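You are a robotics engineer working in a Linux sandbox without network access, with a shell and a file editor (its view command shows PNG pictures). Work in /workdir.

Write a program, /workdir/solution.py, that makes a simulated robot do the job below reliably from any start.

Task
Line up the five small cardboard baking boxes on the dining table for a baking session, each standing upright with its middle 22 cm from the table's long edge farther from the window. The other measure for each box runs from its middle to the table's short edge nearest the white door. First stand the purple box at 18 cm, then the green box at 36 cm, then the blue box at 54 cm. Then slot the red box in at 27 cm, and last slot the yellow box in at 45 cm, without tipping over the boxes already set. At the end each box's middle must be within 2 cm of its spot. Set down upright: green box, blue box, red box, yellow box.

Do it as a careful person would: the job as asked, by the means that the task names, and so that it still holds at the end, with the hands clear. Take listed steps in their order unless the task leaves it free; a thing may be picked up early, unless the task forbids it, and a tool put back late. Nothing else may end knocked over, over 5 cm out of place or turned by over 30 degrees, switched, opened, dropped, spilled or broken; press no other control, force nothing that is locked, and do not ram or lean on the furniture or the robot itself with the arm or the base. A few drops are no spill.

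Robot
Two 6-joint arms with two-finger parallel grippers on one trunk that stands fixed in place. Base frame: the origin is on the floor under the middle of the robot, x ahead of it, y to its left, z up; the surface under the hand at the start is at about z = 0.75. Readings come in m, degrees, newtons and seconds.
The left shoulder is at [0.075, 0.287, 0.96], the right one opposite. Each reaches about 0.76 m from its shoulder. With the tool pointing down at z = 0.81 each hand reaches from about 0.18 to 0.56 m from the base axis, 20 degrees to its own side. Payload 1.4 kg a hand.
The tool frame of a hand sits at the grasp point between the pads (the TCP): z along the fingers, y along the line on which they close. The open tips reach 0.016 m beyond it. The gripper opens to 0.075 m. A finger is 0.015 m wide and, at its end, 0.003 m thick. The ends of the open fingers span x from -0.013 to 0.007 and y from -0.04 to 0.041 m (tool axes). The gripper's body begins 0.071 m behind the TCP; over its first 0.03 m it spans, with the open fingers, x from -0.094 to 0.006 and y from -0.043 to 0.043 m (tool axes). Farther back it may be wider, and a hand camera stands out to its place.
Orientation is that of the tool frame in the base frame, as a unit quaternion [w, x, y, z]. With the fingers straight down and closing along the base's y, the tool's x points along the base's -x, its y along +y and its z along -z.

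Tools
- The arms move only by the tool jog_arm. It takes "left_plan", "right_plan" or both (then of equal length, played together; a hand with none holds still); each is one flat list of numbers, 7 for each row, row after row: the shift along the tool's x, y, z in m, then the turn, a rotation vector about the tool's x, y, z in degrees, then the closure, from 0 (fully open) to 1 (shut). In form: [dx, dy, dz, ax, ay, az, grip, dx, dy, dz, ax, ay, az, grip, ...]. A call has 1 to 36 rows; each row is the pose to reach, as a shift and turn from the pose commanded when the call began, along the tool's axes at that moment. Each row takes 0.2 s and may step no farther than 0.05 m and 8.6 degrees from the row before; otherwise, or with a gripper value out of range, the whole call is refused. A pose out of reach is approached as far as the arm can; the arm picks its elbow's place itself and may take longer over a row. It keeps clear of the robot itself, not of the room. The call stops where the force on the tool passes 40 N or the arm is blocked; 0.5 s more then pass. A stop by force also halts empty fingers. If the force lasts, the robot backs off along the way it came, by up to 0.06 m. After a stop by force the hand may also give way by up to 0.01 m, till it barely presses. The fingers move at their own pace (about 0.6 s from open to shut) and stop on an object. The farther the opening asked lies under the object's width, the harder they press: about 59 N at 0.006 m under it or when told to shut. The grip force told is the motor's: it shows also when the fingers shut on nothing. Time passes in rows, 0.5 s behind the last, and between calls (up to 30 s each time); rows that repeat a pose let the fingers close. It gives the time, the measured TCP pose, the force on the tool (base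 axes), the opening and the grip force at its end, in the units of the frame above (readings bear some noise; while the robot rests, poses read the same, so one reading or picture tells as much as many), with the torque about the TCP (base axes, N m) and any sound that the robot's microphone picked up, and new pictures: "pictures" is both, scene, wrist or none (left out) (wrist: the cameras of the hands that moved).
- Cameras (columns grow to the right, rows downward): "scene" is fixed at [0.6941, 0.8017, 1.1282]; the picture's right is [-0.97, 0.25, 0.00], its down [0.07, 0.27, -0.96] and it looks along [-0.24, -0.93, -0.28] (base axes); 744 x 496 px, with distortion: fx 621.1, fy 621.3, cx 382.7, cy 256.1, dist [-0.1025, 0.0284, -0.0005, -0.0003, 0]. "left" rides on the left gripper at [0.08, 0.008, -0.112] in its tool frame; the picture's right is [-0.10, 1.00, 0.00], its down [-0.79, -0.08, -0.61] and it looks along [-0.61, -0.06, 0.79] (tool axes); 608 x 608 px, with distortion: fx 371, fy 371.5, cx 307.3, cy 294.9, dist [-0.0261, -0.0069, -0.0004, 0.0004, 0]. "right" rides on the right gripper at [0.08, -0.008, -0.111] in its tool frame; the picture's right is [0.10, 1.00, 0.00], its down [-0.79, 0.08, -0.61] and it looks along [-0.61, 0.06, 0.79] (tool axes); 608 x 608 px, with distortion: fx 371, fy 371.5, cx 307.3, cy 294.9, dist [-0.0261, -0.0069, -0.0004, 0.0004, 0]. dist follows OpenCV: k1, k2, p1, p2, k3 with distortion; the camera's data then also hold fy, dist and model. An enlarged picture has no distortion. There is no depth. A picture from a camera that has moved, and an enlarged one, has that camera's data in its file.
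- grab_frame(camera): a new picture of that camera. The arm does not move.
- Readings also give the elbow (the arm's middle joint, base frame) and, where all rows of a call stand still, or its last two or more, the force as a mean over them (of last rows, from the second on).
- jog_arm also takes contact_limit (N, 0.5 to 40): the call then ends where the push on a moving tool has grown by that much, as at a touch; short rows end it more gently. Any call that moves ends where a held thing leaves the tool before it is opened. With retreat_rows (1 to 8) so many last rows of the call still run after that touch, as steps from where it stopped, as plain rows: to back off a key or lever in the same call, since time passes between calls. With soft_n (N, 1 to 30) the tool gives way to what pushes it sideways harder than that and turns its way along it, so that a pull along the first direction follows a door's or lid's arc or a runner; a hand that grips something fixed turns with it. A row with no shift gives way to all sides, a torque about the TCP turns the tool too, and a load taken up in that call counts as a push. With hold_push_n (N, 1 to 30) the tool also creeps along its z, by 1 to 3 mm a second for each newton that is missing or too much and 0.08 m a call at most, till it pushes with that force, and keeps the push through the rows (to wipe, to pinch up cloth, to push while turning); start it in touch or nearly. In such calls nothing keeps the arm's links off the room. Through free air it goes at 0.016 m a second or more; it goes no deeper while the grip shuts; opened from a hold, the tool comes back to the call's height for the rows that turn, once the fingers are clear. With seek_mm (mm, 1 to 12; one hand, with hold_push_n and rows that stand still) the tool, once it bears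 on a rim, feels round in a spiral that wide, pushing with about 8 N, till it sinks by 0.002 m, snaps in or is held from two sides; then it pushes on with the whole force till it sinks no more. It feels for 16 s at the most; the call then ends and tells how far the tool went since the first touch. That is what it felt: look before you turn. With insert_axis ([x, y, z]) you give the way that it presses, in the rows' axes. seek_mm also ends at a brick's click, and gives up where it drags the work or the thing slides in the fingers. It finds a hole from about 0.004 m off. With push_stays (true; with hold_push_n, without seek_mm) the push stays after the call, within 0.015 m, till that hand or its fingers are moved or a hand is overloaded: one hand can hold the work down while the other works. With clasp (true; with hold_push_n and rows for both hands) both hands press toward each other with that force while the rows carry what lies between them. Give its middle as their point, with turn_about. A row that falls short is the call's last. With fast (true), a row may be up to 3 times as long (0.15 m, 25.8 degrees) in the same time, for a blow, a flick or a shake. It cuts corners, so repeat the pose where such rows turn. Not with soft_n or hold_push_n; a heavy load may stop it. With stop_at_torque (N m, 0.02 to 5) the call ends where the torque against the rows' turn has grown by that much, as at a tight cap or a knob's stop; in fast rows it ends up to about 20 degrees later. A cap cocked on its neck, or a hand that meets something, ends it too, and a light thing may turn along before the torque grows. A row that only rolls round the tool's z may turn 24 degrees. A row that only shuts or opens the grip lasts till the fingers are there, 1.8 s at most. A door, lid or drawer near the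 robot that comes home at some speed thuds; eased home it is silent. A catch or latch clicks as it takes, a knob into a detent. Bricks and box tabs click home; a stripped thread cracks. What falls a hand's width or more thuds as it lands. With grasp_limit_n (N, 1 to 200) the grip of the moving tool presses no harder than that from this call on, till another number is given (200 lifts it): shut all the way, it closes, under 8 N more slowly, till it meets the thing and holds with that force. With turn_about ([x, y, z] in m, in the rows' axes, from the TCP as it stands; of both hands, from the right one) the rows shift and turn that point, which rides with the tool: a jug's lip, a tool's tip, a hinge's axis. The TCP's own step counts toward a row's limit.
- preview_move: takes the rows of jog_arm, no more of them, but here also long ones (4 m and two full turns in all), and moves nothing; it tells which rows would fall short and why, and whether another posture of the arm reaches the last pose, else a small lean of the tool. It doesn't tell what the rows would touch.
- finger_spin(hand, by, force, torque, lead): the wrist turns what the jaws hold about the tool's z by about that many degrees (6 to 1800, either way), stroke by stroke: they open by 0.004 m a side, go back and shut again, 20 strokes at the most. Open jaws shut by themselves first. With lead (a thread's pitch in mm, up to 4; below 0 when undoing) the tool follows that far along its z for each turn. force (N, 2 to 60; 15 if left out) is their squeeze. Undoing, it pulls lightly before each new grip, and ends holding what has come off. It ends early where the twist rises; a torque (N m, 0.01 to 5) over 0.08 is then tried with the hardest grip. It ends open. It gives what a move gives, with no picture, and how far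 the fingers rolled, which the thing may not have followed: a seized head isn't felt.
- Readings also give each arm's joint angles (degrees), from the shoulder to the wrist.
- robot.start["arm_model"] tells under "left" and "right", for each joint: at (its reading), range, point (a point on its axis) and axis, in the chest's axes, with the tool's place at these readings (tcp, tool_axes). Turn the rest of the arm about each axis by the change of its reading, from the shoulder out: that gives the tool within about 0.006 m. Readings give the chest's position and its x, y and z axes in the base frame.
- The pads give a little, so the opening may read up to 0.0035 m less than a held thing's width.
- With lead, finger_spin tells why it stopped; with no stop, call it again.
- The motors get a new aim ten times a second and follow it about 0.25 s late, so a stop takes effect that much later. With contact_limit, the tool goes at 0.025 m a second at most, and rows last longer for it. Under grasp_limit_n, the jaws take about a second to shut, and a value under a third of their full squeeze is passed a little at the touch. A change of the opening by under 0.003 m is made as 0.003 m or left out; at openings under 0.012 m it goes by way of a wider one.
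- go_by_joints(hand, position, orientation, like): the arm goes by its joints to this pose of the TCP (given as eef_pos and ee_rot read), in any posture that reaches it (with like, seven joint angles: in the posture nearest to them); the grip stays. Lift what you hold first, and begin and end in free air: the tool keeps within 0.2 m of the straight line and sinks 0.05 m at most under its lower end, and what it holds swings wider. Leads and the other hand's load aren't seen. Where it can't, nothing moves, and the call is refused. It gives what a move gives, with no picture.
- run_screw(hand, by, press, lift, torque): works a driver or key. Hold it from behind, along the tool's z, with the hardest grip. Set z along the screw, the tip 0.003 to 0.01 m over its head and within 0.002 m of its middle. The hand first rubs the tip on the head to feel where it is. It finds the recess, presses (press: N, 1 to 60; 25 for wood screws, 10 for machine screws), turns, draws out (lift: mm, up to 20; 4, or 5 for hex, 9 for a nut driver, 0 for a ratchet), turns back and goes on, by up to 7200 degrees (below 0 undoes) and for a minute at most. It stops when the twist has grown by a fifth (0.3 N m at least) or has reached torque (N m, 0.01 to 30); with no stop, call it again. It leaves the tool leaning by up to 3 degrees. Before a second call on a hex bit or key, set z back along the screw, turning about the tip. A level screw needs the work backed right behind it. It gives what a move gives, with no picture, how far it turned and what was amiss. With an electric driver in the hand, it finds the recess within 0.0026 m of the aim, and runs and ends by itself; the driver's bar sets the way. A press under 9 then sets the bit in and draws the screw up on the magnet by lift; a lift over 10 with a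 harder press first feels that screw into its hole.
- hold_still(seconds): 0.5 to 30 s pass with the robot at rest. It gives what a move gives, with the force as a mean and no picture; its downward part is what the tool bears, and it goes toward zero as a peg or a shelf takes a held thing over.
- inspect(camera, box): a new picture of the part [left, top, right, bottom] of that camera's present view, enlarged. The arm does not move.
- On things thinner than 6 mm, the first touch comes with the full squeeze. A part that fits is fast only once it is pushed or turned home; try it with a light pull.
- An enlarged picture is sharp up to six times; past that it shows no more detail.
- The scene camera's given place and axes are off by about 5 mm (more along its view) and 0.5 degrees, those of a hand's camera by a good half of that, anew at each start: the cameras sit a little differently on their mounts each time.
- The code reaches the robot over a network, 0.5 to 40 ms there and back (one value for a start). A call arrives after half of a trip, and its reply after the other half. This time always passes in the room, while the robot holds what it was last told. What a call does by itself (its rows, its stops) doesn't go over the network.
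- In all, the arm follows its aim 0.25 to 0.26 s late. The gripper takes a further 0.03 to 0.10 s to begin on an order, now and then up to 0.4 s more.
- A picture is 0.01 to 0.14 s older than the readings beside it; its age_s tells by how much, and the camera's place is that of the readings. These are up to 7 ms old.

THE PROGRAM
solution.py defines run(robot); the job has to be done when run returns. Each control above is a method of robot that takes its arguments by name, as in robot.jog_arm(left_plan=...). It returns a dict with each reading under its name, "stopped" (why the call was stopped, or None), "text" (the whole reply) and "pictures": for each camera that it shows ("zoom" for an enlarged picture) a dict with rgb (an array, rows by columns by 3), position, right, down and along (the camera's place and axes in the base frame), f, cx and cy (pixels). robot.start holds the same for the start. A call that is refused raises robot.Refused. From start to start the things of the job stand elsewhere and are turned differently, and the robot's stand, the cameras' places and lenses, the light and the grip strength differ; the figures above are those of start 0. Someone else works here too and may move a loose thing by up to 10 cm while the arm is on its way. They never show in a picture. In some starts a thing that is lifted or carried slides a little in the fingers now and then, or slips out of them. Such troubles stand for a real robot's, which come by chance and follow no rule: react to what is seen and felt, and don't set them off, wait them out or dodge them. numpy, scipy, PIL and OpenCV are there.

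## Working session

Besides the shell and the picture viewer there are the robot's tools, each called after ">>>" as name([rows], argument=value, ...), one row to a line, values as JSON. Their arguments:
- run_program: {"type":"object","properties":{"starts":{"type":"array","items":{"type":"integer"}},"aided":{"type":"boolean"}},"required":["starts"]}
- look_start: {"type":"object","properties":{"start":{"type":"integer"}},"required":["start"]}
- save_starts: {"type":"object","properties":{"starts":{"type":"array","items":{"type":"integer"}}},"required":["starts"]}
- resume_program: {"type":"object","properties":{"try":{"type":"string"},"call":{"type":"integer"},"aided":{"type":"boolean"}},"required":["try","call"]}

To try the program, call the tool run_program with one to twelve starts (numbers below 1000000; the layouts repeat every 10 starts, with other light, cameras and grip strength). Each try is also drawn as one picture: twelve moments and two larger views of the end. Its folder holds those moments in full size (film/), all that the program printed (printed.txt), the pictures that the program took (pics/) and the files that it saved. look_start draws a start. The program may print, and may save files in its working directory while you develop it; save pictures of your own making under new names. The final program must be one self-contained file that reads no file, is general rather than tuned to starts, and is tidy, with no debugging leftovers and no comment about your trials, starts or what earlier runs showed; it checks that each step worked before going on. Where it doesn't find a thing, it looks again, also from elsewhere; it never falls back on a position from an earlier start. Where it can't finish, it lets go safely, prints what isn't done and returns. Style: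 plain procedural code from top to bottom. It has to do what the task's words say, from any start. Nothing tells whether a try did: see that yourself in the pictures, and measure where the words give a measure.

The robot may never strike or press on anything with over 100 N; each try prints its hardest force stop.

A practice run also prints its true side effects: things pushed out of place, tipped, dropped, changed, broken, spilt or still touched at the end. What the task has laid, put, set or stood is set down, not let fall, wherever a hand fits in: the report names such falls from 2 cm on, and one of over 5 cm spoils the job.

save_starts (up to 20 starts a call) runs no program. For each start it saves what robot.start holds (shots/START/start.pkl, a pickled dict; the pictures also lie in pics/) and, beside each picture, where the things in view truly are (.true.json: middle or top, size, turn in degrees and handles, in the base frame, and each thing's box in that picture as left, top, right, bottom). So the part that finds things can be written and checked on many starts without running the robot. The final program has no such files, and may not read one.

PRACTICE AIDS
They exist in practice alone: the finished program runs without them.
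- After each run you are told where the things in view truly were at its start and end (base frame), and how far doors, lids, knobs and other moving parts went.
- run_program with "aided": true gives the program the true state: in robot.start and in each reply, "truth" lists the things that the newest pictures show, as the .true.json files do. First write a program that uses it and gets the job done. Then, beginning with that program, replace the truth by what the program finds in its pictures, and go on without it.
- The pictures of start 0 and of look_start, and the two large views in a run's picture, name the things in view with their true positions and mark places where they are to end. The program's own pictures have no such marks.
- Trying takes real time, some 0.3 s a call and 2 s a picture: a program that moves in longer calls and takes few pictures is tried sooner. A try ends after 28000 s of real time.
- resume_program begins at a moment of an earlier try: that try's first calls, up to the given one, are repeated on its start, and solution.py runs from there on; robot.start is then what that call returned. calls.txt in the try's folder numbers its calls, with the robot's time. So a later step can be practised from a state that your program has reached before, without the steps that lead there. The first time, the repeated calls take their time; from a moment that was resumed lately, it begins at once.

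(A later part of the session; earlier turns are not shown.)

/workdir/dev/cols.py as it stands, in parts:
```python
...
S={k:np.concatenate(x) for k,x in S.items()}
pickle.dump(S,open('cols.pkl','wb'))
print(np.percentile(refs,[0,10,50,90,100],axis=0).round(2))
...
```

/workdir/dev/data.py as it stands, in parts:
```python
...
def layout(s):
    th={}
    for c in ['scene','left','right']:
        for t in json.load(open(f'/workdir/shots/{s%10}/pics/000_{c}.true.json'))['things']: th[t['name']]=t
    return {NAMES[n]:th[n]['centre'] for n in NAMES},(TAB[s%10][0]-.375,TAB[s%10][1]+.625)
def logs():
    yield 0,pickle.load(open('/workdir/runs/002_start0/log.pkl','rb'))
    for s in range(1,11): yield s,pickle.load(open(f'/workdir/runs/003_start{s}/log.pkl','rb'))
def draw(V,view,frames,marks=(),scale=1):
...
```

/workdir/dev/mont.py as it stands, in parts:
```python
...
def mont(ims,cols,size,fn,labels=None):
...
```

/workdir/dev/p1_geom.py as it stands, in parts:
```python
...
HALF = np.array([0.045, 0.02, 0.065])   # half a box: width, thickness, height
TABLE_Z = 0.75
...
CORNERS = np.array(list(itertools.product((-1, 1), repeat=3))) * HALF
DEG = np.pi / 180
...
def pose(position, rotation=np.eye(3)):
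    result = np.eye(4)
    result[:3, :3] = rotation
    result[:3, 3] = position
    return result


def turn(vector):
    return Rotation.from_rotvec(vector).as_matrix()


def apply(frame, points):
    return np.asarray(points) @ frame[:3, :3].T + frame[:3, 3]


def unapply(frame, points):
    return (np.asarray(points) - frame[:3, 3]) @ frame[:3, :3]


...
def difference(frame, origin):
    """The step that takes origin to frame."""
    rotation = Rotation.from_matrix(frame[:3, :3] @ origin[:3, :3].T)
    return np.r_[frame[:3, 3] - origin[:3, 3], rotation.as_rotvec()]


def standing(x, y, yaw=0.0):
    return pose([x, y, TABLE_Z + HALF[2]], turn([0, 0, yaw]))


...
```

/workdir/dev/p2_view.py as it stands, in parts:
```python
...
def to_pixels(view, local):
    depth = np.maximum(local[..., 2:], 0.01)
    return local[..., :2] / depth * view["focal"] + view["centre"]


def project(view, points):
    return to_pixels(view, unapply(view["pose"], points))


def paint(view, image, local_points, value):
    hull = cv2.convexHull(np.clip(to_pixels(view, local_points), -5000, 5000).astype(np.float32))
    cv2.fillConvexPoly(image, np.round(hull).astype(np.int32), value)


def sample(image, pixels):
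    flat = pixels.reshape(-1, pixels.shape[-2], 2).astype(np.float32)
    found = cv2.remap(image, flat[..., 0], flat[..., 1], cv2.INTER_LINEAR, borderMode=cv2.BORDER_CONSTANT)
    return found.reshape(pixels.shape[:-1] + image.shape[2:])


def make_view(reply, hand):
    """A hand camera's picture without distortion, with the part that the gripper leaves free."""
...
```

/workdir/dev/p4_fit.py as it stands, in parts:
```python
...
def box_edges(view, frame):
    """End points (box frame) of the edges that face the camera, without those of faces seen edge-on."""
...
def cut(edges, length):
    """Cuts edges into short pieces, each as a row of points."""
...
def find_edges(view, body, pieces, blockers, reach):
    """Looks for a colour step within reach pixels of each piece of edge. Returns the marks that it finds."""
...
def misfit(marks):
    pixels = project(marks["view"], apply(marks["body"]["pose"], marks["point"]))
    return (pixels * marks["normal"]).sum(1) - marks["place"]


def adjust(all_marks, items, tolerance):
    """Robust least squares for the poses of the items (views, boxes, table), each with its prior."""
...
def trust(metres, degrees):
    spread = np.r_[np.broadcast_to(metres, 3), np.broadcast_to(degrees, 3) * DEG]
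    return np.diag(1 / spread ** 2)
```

View /workdir/dev/m1.png

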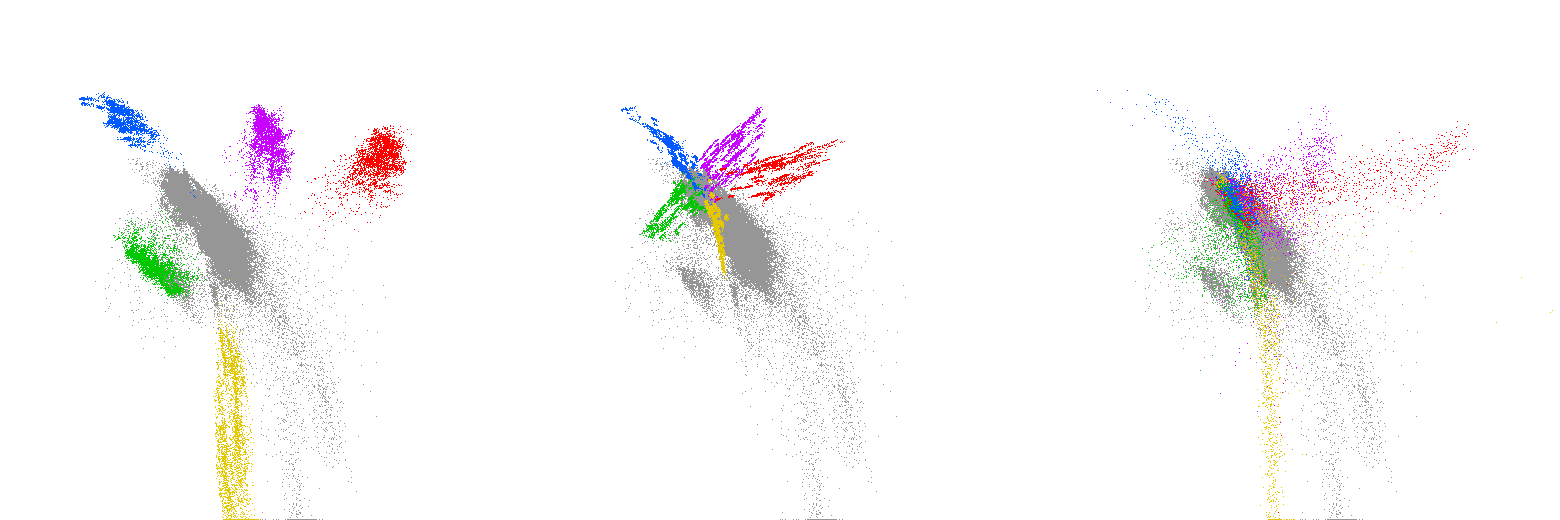

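```bash
cd /workdir/dev; cat > mkcol.py <<'EOF'
import pickle, numpy as np, cv2
S=pickle.load(open('cols.pkl','rb'))
def row(x,k=1.0):
    m=np.median(x,0); C=np.cov(x.T)
    d=np.einsum('ni,ij,nj->n',x-m,np.linalg.inv(C),x-m); x=x[d<16]; m=x.mean(0); C=np.cov(x.T)*k*k+np.diag([.02,.025,.05])**2
    return fmt(m,C)
def fmt(m,C):
    s=np.sqrt(np.diag(C)); r=C/np.outer(s,s)
    return '(('+', '.join('%.2f'%v for v in m)+'), ('+', '.join('%.2f'%v for v in s)+'), ('+', '.join('%.2f'%r[i,j] for i,j in((0,1),(0,2),(1,2)))+'))'
t='SIDE_LOOK = {\n'+''.join('    "%s": %s,\n'%(k,row(S[k,'side'],1.3)) for k in('purple','green','blue','red','yellow'))+'}\n'
t+='TOP_LOOK = {\n'+''.join('    "%s": %s,\n'%(k,row(S[k,'top'],1.15)) for k in('purple','green','blue','red','yellow'))+'}\n'
x=S['bg','']; x=x[np.random.default_rng(0).integers(len(x),size=30000)].astype(np.float64)
em=cv2.ml.EM_create(); em.setClustersNumber(5); em.setCovarianceMatrixType(cv2.ml.EM_COV_MAT_GENERIC); em.trainEM(x)
t+='ROOM_LOOK = [\n'+''.join('    (%.2f, %s),\n'%(w,fmt(m,C+np.diag([.01,.01,.02])**2)) for w,m,C in sorted(zip(em.getWeights()[0],em.getMeans(),em.getCovs()),key=lambda a:-a[0]))+']\n'
x=np.concatenate([S[k] for k in S if k[1] in('back','front')]); x=x[(abs(x[:,0]+.12)<.15)&(x[:,1]>-.05)&(x[:,1]<.45)&(x[:,2]>-.5)]
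t+='LABEL_LOOK = '+row(x)+'\n'
t=t.replace('-0.00','0.00')
open('p3a_col.py','w').write('''

# ---------------------------------------------------------------- finding a box by its colour

# A look is the mean, spread and correlations of log(red / green), log(blue / green) and log(brightness),
# each taken against the table's wood in the same picture. Tops mirror the window and so are paler than sides.
'''+t); print(t)
EOF
python3 mkcol.py
cat > p3b_find.py <<'EOF'


def density(tones, look):
    mean, spread, (ab, ac, bc) = look
    covariance = np.array([[1, ab, ac], [ab, 1, bc], [ac, bc, 1]]) * np.outer(spread, spread)
    whiten = np.linalg.inv(np.linalg.cholesky(covariance))
    distance = (((tones - np.float32(mean)) @ np.float32(whiten.T)) ** 2).sum(-1)
    return np.float32(np.linalg.det(whiten) / (2 * np.pi) ** 1.5) * np.exp(-0.5 * np.minimum(distance, 80))


def add_evidence(view):
    """For each box, maps of how much a pixel speaks for its plain side, its top and its printed face."""
    log = np.log(cv2.GaussianBlur(view["rgb"].astype(np.float32), (0, 0), 1.0)[::2, ::2] + 10)
    free = view["free"][::2, ::2]
    tones = np.dstack([log[..., 0] - log[..., 1], log[..., 2] - log[..., 1], log.mean(2)])
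    upper = tones[:len(tones) * 3 // 7][free[:len(tones) * 3 // 7] > 0]
    wood = upper[(upper[:, 0] > 0.1) & (upper[:, 0] < 0.45) & (upper[:, 1] < -0.1) & (upper[:, 1] > -0.6)]
    tones -= np.median(wood if len(wood) > 200 else upper, axis=0)
    room = sum(share * density(tones, look) for share, look in ROOM_LOOK) + 0.01
    label = density(tones, LABEL_LOOK)
    sides = {name: density(tones, look) for name, look in SIDE_LOOK.items()}
    tops = {name: density(tones, look) for name, look in TOP_LOOK.items()}
    anything = room + 0.02 * (sum(sides.values()) + sum(tops.values()) + label)
    view["evidence"] = {}
    for name in sides:
        printed = 0.3 * sides[name] + 0.15 * tops[name] + 0.25 * label
        maps = np.log(np.array([sides[name], tops[name], printed]) / anything + 1e-6)
        view["evidence"][name] = (np.clip(maps, -1.5, 3) * free * np.array([1, 0.8, 0.5])[:, None, None]).astype(np.float32)


def cover(view, maps, centres, rotations, count):
    """For many box poses at once: the evidence summed over the pixels that the box would cover."""
    spots = np.c_[(np.arange(count) + 0.5) / count, (np.arange(count) * 0.618034 + 0.5) % 1] * 2 - 1
    to_camera = view["pose"][:3, :3].T
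    axes = (to_camera @ rotations).astype(np.float32)
    middles = unapply(view["pose"], centres).astype(np.float32)
    eye = -np.einsum("nij,ni->nj", axes, middles)
    total = np.zeros(len(centres))
    for axis in range(3):
        others = [a for a in range(3) if a != axis]
        sign = np.sign(eye[:, axis])
        face = middles + (sign * HALF[axis])[:, None] * axes[:, :, axis]
        local = face[:, None] + np.float32(spots * HALF[others]) @ axes[:, :, others].transpose(0, 2, 1)
        pixels = to_pixels(view, local) / 2
        if axis == 1:
            evidence = sample(maps[2], pixels)
        else:
            upward = (sign * rotations[:, 2, axis] > 0.7)[:, None]
            evidence = np.where(upward, sample(maps[1], pixels), sample(maps[0], pixels))
        height = np.maximum(np.abs(eye[:, axis]) - HALF[axis], 0)
        area = 4 * HALF[others].prod() / count * view["focal"].prod() * height
        total += area * (evidence / np.maximum(local[..., 2], 0.03) ** 3).sum(1)
    return total


def unblocked(view, name, blockers):
    """The evidence maps of a box, blank where the given other boxes stand in the picture."""
    shown = np.ones(view["free"].shape, np.uint8)
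    for frame in blockers:
        local = unapply(view["pose"], apply(frame, CORNERS))
        if local[:, 2].min() > 0.02:
            paint(view, shown, local, 0)
    maps = view["evidence"][name]
    return np.where((shown[::2, ::2] > 0) | (maps > 0), maps, 0).astype(np.float32)


def polish(view, maps, frame, spread, rounds=7):
    """Random search for the best covering pose near frame; spread is given along and about the box's own axes."""
    rng = np.random.default_rng(0)
    mean, covariance = np.zeros(6), np.eye(6)
    for _ in range(rounds):
        steps = rng.multivariate_normal(mean, covariance, 160)
        steps[0] = mean
        centres, rotations = apply(frame, steps[:, :3] * spread[:3]), frame[:3, :3] @ turn(steps[:, 3:] * spread[3:])
        scores = cover(view, maps, centres, rotations, 89)
        scores -= 0.004 * abs(scores.max()) * (steps ** 2).sum(1)
        best = steps[np.argsort(-scores)[:16]]
        covariance = 0.25 * covariance + 0.75 * (best - mean).T @ (best - mean) / len(best)
        mean = best.mean(0)
    return frame @ pose(mean[:3] * spread[:3], turn(mean[3:] * spread[3:]))


def sweep(view, maps, middle, radius, rest=np.eye(3)):
    """The most promising poses of a box that rests on the table within radius of middle."""
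    height = np.abs(rest[2]) @ HALF
    steps = np.arange(-radius, radius + 0.001, 0.012)
    centres = np.array([[middle[0] + x, middle[1] + y, TABLE_Z + height] for x in steps for y in steps])
    near_colour = cv2.dilate(maps[:2].max(0), np.ones((15, 15), np.uint8))
    seen = unapply(view["pose"], centres)[:, 2] > 0.02
    column = centres[:, None] + np.array([[0, 0, -0.6], [0, 0, 0], [0, 0, 1]]) * height
    centres = centres[seen & (sample(near_colour, project(view, column) / 2).max(1) > 1.5)]
    if not len(centres):
        return []
    rotations = turn(np.outer(np.arange(-90, 90, 15) * DEG, [0, 0, 1])) @ rest
    scores = np.array([cover(view, maps, centres, np.repeat(rotation[None], len(centres), 0), 21) for rotation in rotations])
    guesses, floor = [], 0.4 * scores.max()
    while len(guesses) < 3 and scores.max() > max(floor, 150):
        i, j = np.unravel_index(scores.argmax(), scores.shape)
        guesses.append(pose(centres[j], rotations[i]))
        scores[:, np.linalg.norm(centres - centres[j], axis=1) < 0.06] = 0
    return guesses
EOF
cat >> p4_fit.py <<'EOF'


def box_marks(view, box, blockers, reach):
    edges = box_edges(view, box["pose"]) or [np.zeros((2, 3))]
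    distance = np.linalg.norm(box["pose"][:3, 3] - view["pose"][:3, 3])
    return find_edges(view, box, cut(edges, np.clip(0.06 * distance, 0.014, 0.025)), blockers, reach)


def agreeing(marks):
    return int((np.abs(misfit(marks)) < 1.2).sum())


def lock_on(view, name, guess, spread, blockers):
    """Fits one box to one picture, first by colour and then by edges. Returns its marks, or None."""
    eye = view["pose"][:3, 3]
    nearer = [frame for frame in blockers if np.linalg.norm(frame[:2, 3] - eye[:2]) < np.linalg.norm(guess[:2, 3] - eye[:2])]
    maps = unblocked(view, name, nearer)
    start = polish(view, maps, guess, spread)
    own_axes = np.kron(np.eye(2), guess[:3, :3])
    box = {"pose": start, "prior": start, "trust": own_axes @ trust(spread[:3], spread[3:] / DEG) @ own_axes.T}
    for reach, tolerance in ((8, 4), (6, 3), (4, 1.5), (3, 1)):
        adjust([box_marks(view, box, blockers, reach)], [box], tolerance)
    marks = box_marks(view, box, blockers, 3)
    marks["colour"] = cover(view, maps, box["pose"][None, :3, 3], box["pose"][None, :3, :3], 89)[0]
    marks["share"] = agreeing(marks) / max(marks["tried"], 1)
    return marks if agreeing(marks) >= 8 and marks["share"] > 0.6 and marks["colour"] > 200 else None
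EOF
cat > mk.sh <<'EOF'
cd /workdir/dev; cat p1_geom.py p2_view.py p3a_col.py p3b_find.py p4_fit.py > vis.py
EOF
sh mk.sh
cat > boot2.py <<'EOF'
import vis as V, numpy as np, cv2, pickle, itertools, time
from data import *; from mont import *
out=[];ims=[];lb=[];stat=[]
SP=np.r_[.012,.008,.005,np.array([2,2,8])*V.DEG]
for s,L in logs():
    lay,tab=layout(s)
    for tag,r in L:
        for h in ('left','right'):
            if h not in r['pictures']: continue
            v=V.make_view(r,h); V.add_evidence(v)
            fr={k:V.standing(*c[:2]) for k,c in lay.items()}
            B={k:{'pose':f} for k,f in fr.items()}
            ms=[];got={}
            for k in fr:
                c=[V.lock_on(v,k,g,SP,[fr[j] for j in fr if j!=k]) for g in V.sweep(v,v['evidence'][k],(0.55,0),0.45)]
                c=[m for m in c if m]
                if c:
                    m=max(c,key=lambda m:m['colour']*m['share']); got[k]=m['body']['pose']; 
                    if np.linalg.norm(got[k][:3,3]-fr[k][:3,3])<.06: ms.append(dict(m,body=B[k]))
                    else: print('false',s,tag,h,k,got[k][:3,3].round(2),m['share'],m['colour'],m['tried'])
            v0=dict(v)
            v['prior']=v['read']; v['trust']=V.trust(0.008,3)
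            for tol in (30,10,3): V.adjust(ms,[v],tol)
            for reach,tol in ((4,1.5),(3,1),(2,.8)):
                ms=[V.box_marks(v,B[k],[fr[j] for j in fr if j!=k],reach) for k in fr]
                V.adjust(ms,[v],tol)
            good=sum(V.agreeing(m) for m in ms); tried=sum(m['tried'] for m in ms)
            miss=[k for k,m in zip(fr,ms) if m['tried']>=14 and k not in got]
            for k,m in zip(fr,ms): stat.append((m['tried'],V.agreeing(m),k in got))
            dt=V.difference(v['pose']@np.linalg.inv(v['mount']),v['tool']); dc=V.difference(v['pose'],v['read'])
            out.append(dict(s=s,tag=tag,h=h,pose=v['pose'],good=good,tried=tried,dt=dt,dc=dc,q=r[h+'_joint angles'],spread=v['spread'],tool=v['tool'],mount=v['mount']))
            if good<.7*tried or miss: ims.append(draw(V,v0,got.values())[:420]); lb.append(f'{s}{tag}{h} {good}/{tried} {miss}')
pickle.dump(out,open('boot.pkl','wb'))
print(len(ims),lb); mont(ims[:12],3,(560,387),'m1.png',lb)
print(np.percentile([o['good']/max(o['tried'],1) for o in out],[1,5,10,25,50,75]))
stat=np.array(stat)
for a,b in((8,14),(14,20),(20,30),(30,99)):
    x=stat[(stat[:,0]>=a)&(stat[:,0]<b)]; print(a,b,len(x),x[:,2].mean())
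EOF
time python3 boot2.py
```

```text
SIDE_LOOK = {
    "purple": ((0.22, 0.50, -0.75), (0.06, 0.12, 0.19), (-0.27, -0.19, 0.26)),
    "green": ((-0.30, -0.13, -1.01), (0.09, 0.10, 0.26), (-0.63, 0.05, 0.12)),
    "blue": ((-0.44, 0.60, -0.67), (0.09, 0.09, 0.22), (-0.67, -0.25, 0.19)),
    "red": ((0.72, 0.40, -0.57), (0.09, 0.11, 0.21), (0.37, -0.27, 0.25)),
    "yellow": ((0.05, -0.97, -0.35), (0.05, 0.39, 0.28), (-0.21, -0.43, 0.78)),
}
TOP_LOOK = {
    "purple": ((-0.06, 0.42, 0.14), (0.08, 0.12, 0.20), (0.61, -0.69, -0.40)),
    "green": ((-0.27, 0.19, 0.12), (0.07, 0.09, 0.22), (0.43, 0.69, 0.74)),
    "blue": ((-0.29, 0.42, 0.24), (0.08, 0.11, 0.17), (-0.87, 0.47, -0.21)),
    "red": ((0.15, 0.34, 0.23), (0.13, 0.08, 0.16), (0.54, -0.59, 0.13)),
    "yellow": ((-0.11, 0.08, 0.38), (0.03, 0.11, 0.14), (-0.57, -0.40, 0.66)),
}
ROOM_LOOK = [
    (0.38, ((0.00, 0.00, 0.02), (0.03, 0.06, 0.10), (-0.88, -0.81, 0.74))),
    (0.22, ((-0.01, -0.03, -0.07), (0.05, 0.06, 0.15), (-0.60, -0.33, 0.85))),
    (0.21, ((-0.06, 0.12, 0.12), (0.09, 0.11, 0.24), (-0.88, -0.66, 0.87))),
    (0.18, ((-0.03, -0.01, -0.40), (0.13, 0.17, 0.42), (-0.49, -0.20, 0.18))),
    (0.01, ((0.38, -0.89, -0.77), (0.11, 0.46, 0.33), (0.02, -0.53, 0.46))),
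]
LABEL_LOOK = ((-0.11, 0.19, 0.15), (0.05, 0.08, 0.22), (-0.42, -0.45, 0.40))

false 0 a left blue [ 0.73 -0.29  0.81] 0.7222222222222222 2089.061371425496 18
false 1 E right blue [ 0.58 -0.24  0.8 ] 0.6428571428571429 9841.905477085631 14
false 3 A left green [ 0.61 -0.45  0.82] 0.6666666666666666 875.6280887122298 12
false 3 B right red [0.54 0.23 0.82] 0.88 3524.536729437457 25
false 3 C right red [0.54 0.24 0.83] 0.9 1673.076021396006 10
false 3 C right yellow [0.66 0.11 0.83] 0.7083333333333334 1785.964890231982 24
false 3 G right yellow [0.76 0.19 0.82] 0.6111111111111112 4937.874204803905 18
false 4 start left red [0.49 0.25 0.82] 0.6153846153846154 4680.0225049769815 13
false 5 A left purple [ 0.63 -0.13  0.8 ] 0.7857142857142857 3701.518641861218 14
false 5 A left blue [ 0.57 -0.32  0.8 ] 0.7241379310344828 6113.720523916111 29
false 5 F left green [ 0.72 -0.17  0.82] 0.6428571428571429 5240.853765295272 14
false 5 G left purple [ 0.65 -0.16  0.82] 0.6111111111111112 10738.520369599215 18
false 7 C right red [0.54 0.27 0.81] 0.8823529411764706 2196.536679561802 17
false 7 D left blue [ 0.6  -0.16  0.81] 0.8 6257.796451025734 15
false 8 D left blue [ 0.52 -0.26  0.81] 0.7272727272727273 1560.2153664603225 11
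false 9 A left green [ 0.66 -0.22  0.8 ] 0.7058823529411765 3872.3692218713504 17
false 9 A left blue [ 0.61 -0.41  0.83] 0.75 1513.3844484648284 16
false 9 D left green [ 0.63 -0.2   0.82] 0.6666666666666666 5800.872815919352 27
false 10 B left purple [ 0.53 -0.16  0.81] 0.6818181818181818 386.29387985783114 22
false 10 E left green [0.51 0.16 0.81] 0.7272727272727273 5799.406016416484 11
false 10 F left blue [ 0.74 -0.29  0.82] 0.8333333333333334 2132.441530409725 12
false 10 G left blue [ 0.76 -0.31  0.81] 0.6875 1681.3572081049929 16
53 ['0eleft 0/2 []', "0fleft 5/15 ['yellow']", '1startleft 7/24 []', "1Eleft 64/71 ['purple']", "1Fright 78/83 ['green']", "2startleft 44/48 ['yellow']", "2startright 67/68 ['blue']", "2Eleft 63/63 ['purple']", "2Eright 88/95 ['blue']", "2Fright 62/64 ['purple']", "2Gleft 49/68 ['purple', 'yellow']", '3startleft 3/22 []', "3Bright 112/118 ['purple']", "3Eright 54/67 ['blue']", "4startright 28/47 ['green']", "4Cright 88/95 ['green']", '5startleft 3/23 []', '5startright 12/36 []', "5Bright 114/119 ['green']", "5Dleft 112/115 ['green']", "5Eleft 89/89 ['green']", "5Fleft 74/75 ['purple']", "5Gright 91/92 ['purple']", "6Dright 86/93 ['yellow']", "7Aleft 132/137 ['purple', 'blue']", "7Bleft 114/115 ['blue', 'yellow']", "7Fleft 31/49 ['purple']", "7Gleft 97/102 ['purple']", '8startleft 6/20 []', "8Bleft 94/97 ['red']", "8Cleft 44/54 ['purple']", "8Dleft 91/102 ['green']", "8Eleft 45/48 ['yellow']", "8Fleft 45/51 ['green']", "8Gleft 89/95 ['green']", "9Aright 114/126 ['green', 'yellow']", "9Bright 96/100 ['green']", "9Cright 104/108 ['blue']", "9Eleft 45/45 ['yellow']", "9Eright 28/51 ['purple']", "9Fleft 69/82 ['purple']", "9Fright 40/40 ['green']", "9Gleft 65/66 ['yellow']", "10Aleft 87/94 ['red', 'yellow']", "10Aright 110/114 ['purple']", "10Bleft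 31/69 ['yellow']", "10Cleft 8/31 ['yellow']", "10Dleft 112/117 ['green', 'blue', 'yellow']", "10Eleft 30/61 ['red', 'yellow']", "10Eright 58/68 ['purple', 'green']", "10Fright 21/52 ['blue']", "10Gleft 60/65 ['red']", "10Gright 60/62 ['yellow']"]
[0.135      0.44246098 0.81216142 0.90035211 0.94202763 0.97143471]
8 14 111 0.6126126126126126
14 20 129 0.7674418604651163
20 30 210 0.9238095238095239
30 99 170 0.9411764705882353
real	1m11.108s
user	1m11.022s
sys	0m0.824s
```

View /workdir/dev/m1.png

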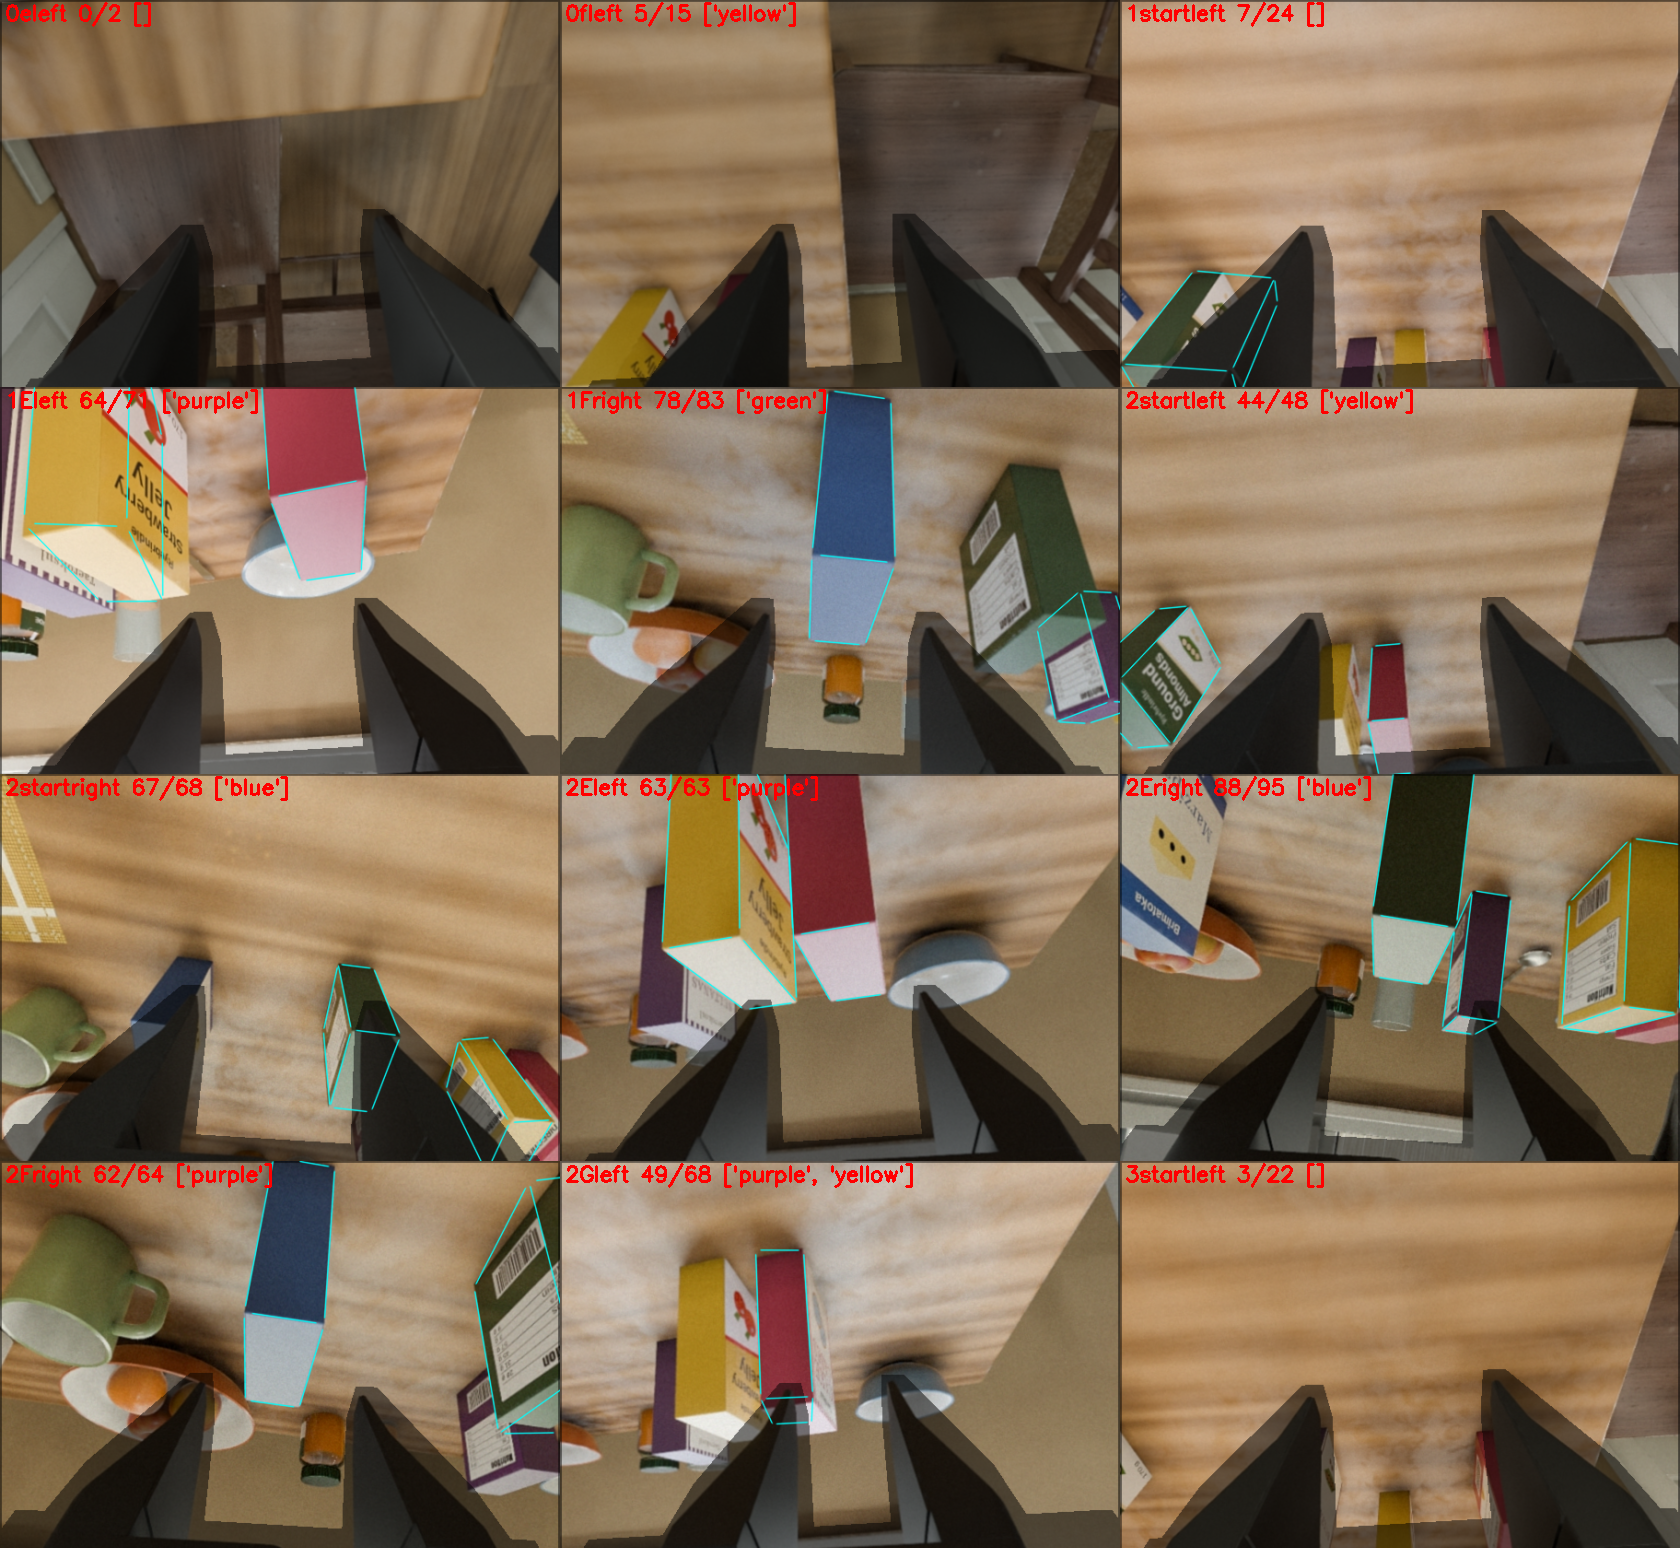

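```bash
cd /workdir/dev; cat > errs.py <<'EOF'
import vis as V, numpy as np, pickle
from data import *
out=pickle.load(open('boot.pkl','rb'))
def jac(model,q):
    T=np.eye(4); ax=[];pt=[]
    for at,a,p,qq in zip(model['at'],model['axis'],model['point'],q):
        a=np.array(a);p=np.array(p)
        if not a.any(): continue
        ax.append(T[:3,:3]@a); pt.append(V.apply(T,p))
        R=V.turn(a*(qq-at)*V.DEG); T=T@V.pose(p-R@p,R)
    tcp=V.apply(T,model['tcp'])
    return np.array([np.r_[np.cross(a,tcp-p),a] for a,p in zip(ax,pt)]).T
for s,L in logs():
    for h in ('left','right'):
        O=[o for o in out if o['s']==s and o['h']==h and o['good']>.8*o['tried'] and o['good']>55]
        if len(O)<3: continue
        if s in (10,4):
            for o in O: print('   ',o['tag'],np.round(o['dt'][:3]*1000),np.round(o['dt'][3:]/V.DEG,1),np.round(o['q']))
        D=np.array([o['dt'] for o in O]); W=np.r_[[1000]*3,[2/V.DEG]*3]
        A=np.vstack([np.c_[jac(L[0][1]['arm_model'][h],o['q']),np.kron(np.eye(2),o['tool'][:3,:3])]*W[:,None] for o in O])
        P=np.diag(1/np.r_[[1.5*V.DEG]*6,[.003]*3,[.4*V.DEG]*3])
        x=np.linalg.lstsq(np.vstack([A,P]),np.r_[(D*W).ravel(),np.zeros(12)],rcond=None)[0]
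        res=(D*W-(A@x).reshape(-1,6))/W
        f=lambda r:(np.round(r[:3]*1000,1),np.round(r[3:]/V.DEG,1))
        print(s,h,len(O),'mean',*f(D.mean(0)),'sd',*f(D.std(0)),'| joints',np.round(x[:6]/V.DEG,1),'res',*f(res.std(0)))
EOF
python3 errs.py
```

```text
0 left 4 mean [ 3.9  1.8 -3.5] [1.1 1.5 2. ] sd [0.3 1.3 0.5] [0.1 0.2 0.1] | joints [ 0.3  0.4 -0.4  1.3  1.4  1.6] res [0.4 1.  0.3] [0.  0.1 0.1]
0 right 7 mean [-3.7 -1.1  1.5] [ 0.5  1.3 -2.1] sd [0.6 2.3 1.4] [0.4 0.1 0.3] | joints [-0.6  0.5 -0.5  0.9 -0.5  1.6] res [0.7 1.3 0.5] [0.1 0.1 0.2]
1 left 6 mean [ 2.2 -0.3  2.8] [-0.  -1.  -0.9] sd [0.6 3.5 1.3] [0.2 0.3 0.2] | joints [-0.8 -0.5  1.  -1.2 -1.3 -1.3] res [0.8 1.5 0.5] [0.2 0.2 0.2]
1 right 6 mean [-4.5 -2.1  0. ] [0.4 1.2 1.1] sd [1.2 1.4 3. ] [0.6 0.5 0.3] | joints [-1.   0.7 -0.4  0.8 -1.8 -1.4] res [0.4 0.4 0.9] [0.2 0.1 0.2]
2 left 5 mean [ 0.3  4.4 -3.5] [1.8 2.3 0.7] sd [1.6 3.2 3.5] [0.8 0.3 0.2] | joints [-0.7  1.7 -1.5  2.7 -0.3 -0.3] res [1.3 1.5 0.9] [0.1 0.3 0.2]
2 right 8 mean [-3.4 -2.   2.5] [-3.4  0.4  1.1] sd [1.6 1.4 1.5] [0.5 0.4 0.5] | joints [ 0.7  0.7 -0.5  1.3  2.  -1.5] res [0.9 0.9 0.7] [0.2 0.2 0.2]
3 left 5 mean [-0.7  1.4 -4.2] [0.5 1.7 0.7] sd [1.3 2.  1.9] [0.5 0.1 0.2] | joints [-0.6  0.7 -0.5  1.6 -0.5  0.2] res [0.7 0.7 1.2] [0.1 0.2 0.1]
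3 right 6 mean [-2.6 -8.2  3.1] [-3.1  1.4 -2.1] sd [1.9 3.2 1.8] [0.7 1.2 0.4] | joints [ 1.2  0.7 -0.8  2.2  3.7  1.7] res [0.5 1.7 1. ] [0.2 0.2 0.1]
    A [ 1. -6.  3.] [-0.2 -1.2 -2.1] [ 28. -14.   0.  90.  81.  98.  18.]
    B [ 0. -4.  3.] [-0.8 -2.5 -2.2] [  0.  -0.   0.  85.  86.  78. -54.]
    D [-1. -8.  4.] [ 0.4 -1.2 -2.3] [ 31.  -1.   0.  67.  82. 104.  20.]
    E [-0. -3.  4.] [ 0.9 -1.6 -2.2] [ 13.  16.   0. 102.  21.  93.   4.]
    G [ 0. -1.  3.] [ 0.5 -1.4 -2.5] [ 28.  -4.   0. 126.  18. 102.  15.]
4 left 5 mean [-0.2 -4.6  3.5] [ 0.2 -1.6 -2.3] sd [0.7 2.3 0.6] [0.6 0.5 0.1] | joints [-0.4 -0.5  0.7 -1.4 -1.3 -2.4] res [0.8 1.8 0.4] [0.1 0.1 0.2]
    A [ 0.  3. -2.] [ 0.5  0.7 -2.7] [ 28. -14.   0.  90.  81.  98.  19.]
    B [-5.  3. -1.] [ 0.2  1.5 -2.7] [ 10.  -0.   0.  86.  84.  80. -43.]
    C [-4.  5. -1.] [ 1.   1.7 -2.4] [ -5. -10.   0.  83.  87.  73. -38.]
    D [ 1.  2. -2.] [ 0.5  0.4 -2.5] [ 36.   2.   0.  64.  85. 109.  29.]
    F [ 1.  2. -3.] [ 0.9  0.7 -2.6] [ 17.  -5.   0. 122.  34.  98.  14.]
    G [ 2. -0. -3.] [ 0.3  0.5 -2.9] [ 27.  11.   0. 105.  47.  99.  24.]
4 right 6 mean [-0.8  2.4 -2. ] [ 0.6  0.9 -2.6] sd [2.7 1.4 0.8] [0.3 0.5 0.2] | joints [-0.5  0.3 -0.3  1.  -0.   2.2] res [0.7 0.8 0.7] [0.1 0.2 0.1]
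5 left 6 mean [-0.5  2.8 -7.2] [-0.2  3.4  1.1] sd [2.7 3.1 2.8] [0.4 0.2 0.3] | joints [-1.   1.  -1.1  2.8 -1.5  0.8] res [1.1 1.2 1. ] [0.  0.1 0.1]
5 right 6 mean [-2.8 -1.   6. ] [-1.9 -0.8  2.9] sd [1.8 1.  0.8] [0.6 0.4 0.2] | joints [ 0.2 -0.   0.3 -0.1  0.2 -3. ] res [0.5 1.1 0.7] [0.1 0.1 0.1]
6 left 6 mean [-2.  -3.4  3. ] [ 0.3 -2.1 -0.5] sd [0.8 1.6 1.4] [0.1 0.1 0.2] | joints [ 0.4 -0.8  0.7 -1.   0.4 -0.4] res [0.8 1.6 1.5] [0.1 0.2 0.2]
6 right 8 mean [-0.6 -0.5 -2.6] [ 0.8  2.4 -1.5] sd [1.4 2.6 1.8] [0.6 0.2 0.4] | joints [-0.8  1.  -0.9  2.2 -1.2  1.2] res [0.6 0.9 0.9] [0.1 0.2 0.1]
7 left 5 mean [-4.5 -7.1  5.4] [-1.4 -3.3 -0.8] sd [1.7 2.9 2. ] [0.6 0.6 0.2] | joints [ 0.8 -2.4  2.  -2.9 -0.4 -0. ] res [0.7 1.9 1.9] [0.3 0.3 0.2]
7 right 6 mean [-5.3  2.1  7.5] [ 2.4 -1.  -1. ] sd [1.6 1.7 0.9] [0.5 0.4 0.5] | joints [-0.5 -1.   1.  -1.4 -1.8  1.2] res [0.8 1.  1.1] [0.3 0.1 0.2]
8 left 4 mean [-3.1 -0.3  7.9] [-0.9 -2.7  0.8] sd [2.1 2.2 1.6] [1.1 0.2 0. ] | joints [ 0.4 -1.9  1.6 -2.4  0.5  0.9] res [0.5 1.6 1.2] [0.3 0.1 0. ]
8 right 6 mean [-3.2  3.3  0.6] [ 0.9 -0.   1.4] sd [1.  1.5 1.1] [0.3 0.6 0.2] | joints [-0.7 -0.2  0.3 -0.3 -2.  -1.5] res [0.8 1.  0.8] [0.2 0.1 0.1]
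9 left 5 mean [ 2.3  6.5 -2.9] [ 3.   1.6 -1.1] sd [1.2 3.5 2.2] [0.6 0.2 0.2] | joints [-0.2  1.  -1.   2.1  0.3 -2.1] res [1.2 1.1 1. ] [0.2 0.2 0.2]
9 right 5 mean [-5.6  3.8  8.7] [ 0.8 -2.5  0.6] sd [1.9 3.2 0.9] [0.7 0.4 0.1] | joints [ 0.4 -1.3  0.9 -1.9 -0.3 -0.2] res [0.5 1.2 1.7] [0.2 0.1 0.1]
    A [-2.  4. -1.] [1.  1.2 1.9] [ 28. -14.   0.  90.  81.  98.  19.]
    D [-2.  3. -1.] [0.8 1.3 1.9] [ 32.  -1.   0.  67.  82. 105.  22.]
    G [-0.  4. -3.] [0.5 1.7 1.8] [ 29.  -4.   0. 126.  19. 105.  18.]
10 left 3 mean [-1.6  3.5 -1.6] [0.8 1.4 1.9] sd [0.9 0.  0.9] [0.2 0.2 0.1] | joints [-0.4  0.4 -0.6  1.7  0.6  1.2] res [0.5 0.2 0.7] [0.1 0.2 0.1]
    A [-4. -0. -2.] [ 0.9  1.2 -1.9] [ 28. -14.   0.  90.  81.  98.  19.]
    B [-5. -3. -1.] [ 1.   1.6 -2.2] [ 11.  -0.   0.  85.  84.  80. -43.]
    C [-4. -0. -1.] [ 1.8  1.6 -1.8] [ -6. -11.   0.  82.  87.  72. -38.]
    D [-2. -1. -3.] [ 0.9  1.2 -1.6] [ 35.   1.   0.  63.  86. 109.  30.]
    E [-4. -2. -6.] [ 1.5  1.2 -0.8] [ 18.  20.   0. 100.  16. 103.  13.]
    G [-4. -4. -2.] [ 0.7  1.3 -2.2] [ 29.   8.   0. 111.  42. 100.  27.]
10 right 6 mean [-3.9 -1.7 -2.6] [ 1.1  1.4 -1.7] sd [0.9 1.4 1.7] [0.4 0.2 0.5] | joints [-0.7  0.4  0.1  0.8 -0.7  1.6] res [0.4 0.9 0.2] [0.1 0.1 0.2]
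```

```bash
cd /workdir/dev; cat > t1.py <<'EOF'
import vis as V, numpy as np, pickle
from data import *; from mont import *
LL=dict(logs())
ims=[]
for s,tag,h in ((10,'A','left'),(10,'E','right'),(9,'A','right'),(7,'A','left')):
    v=V.make_view(dict(LL[s])[tag],h); V.add_evidence(v)
    C={'purple':(200,0,255),'green':(0,200,0),'blue':(0,90,255),'red':(255,0,0),'yellow':(230,200,0)}
    ims.append(v['rgb'][:340])
    for i in (0,1):
        im=sum(np.maximum(v['evidence'][k][i],0)[...,None]/3*np.array(C[k]) for k in C)
        ims.append(np.clip(im,0,255).astype(np.uint8)[:170])
mont(ims,3,(456,255),'m1.png')
EOF
python3 t1.py
```

```text
(no output)
```

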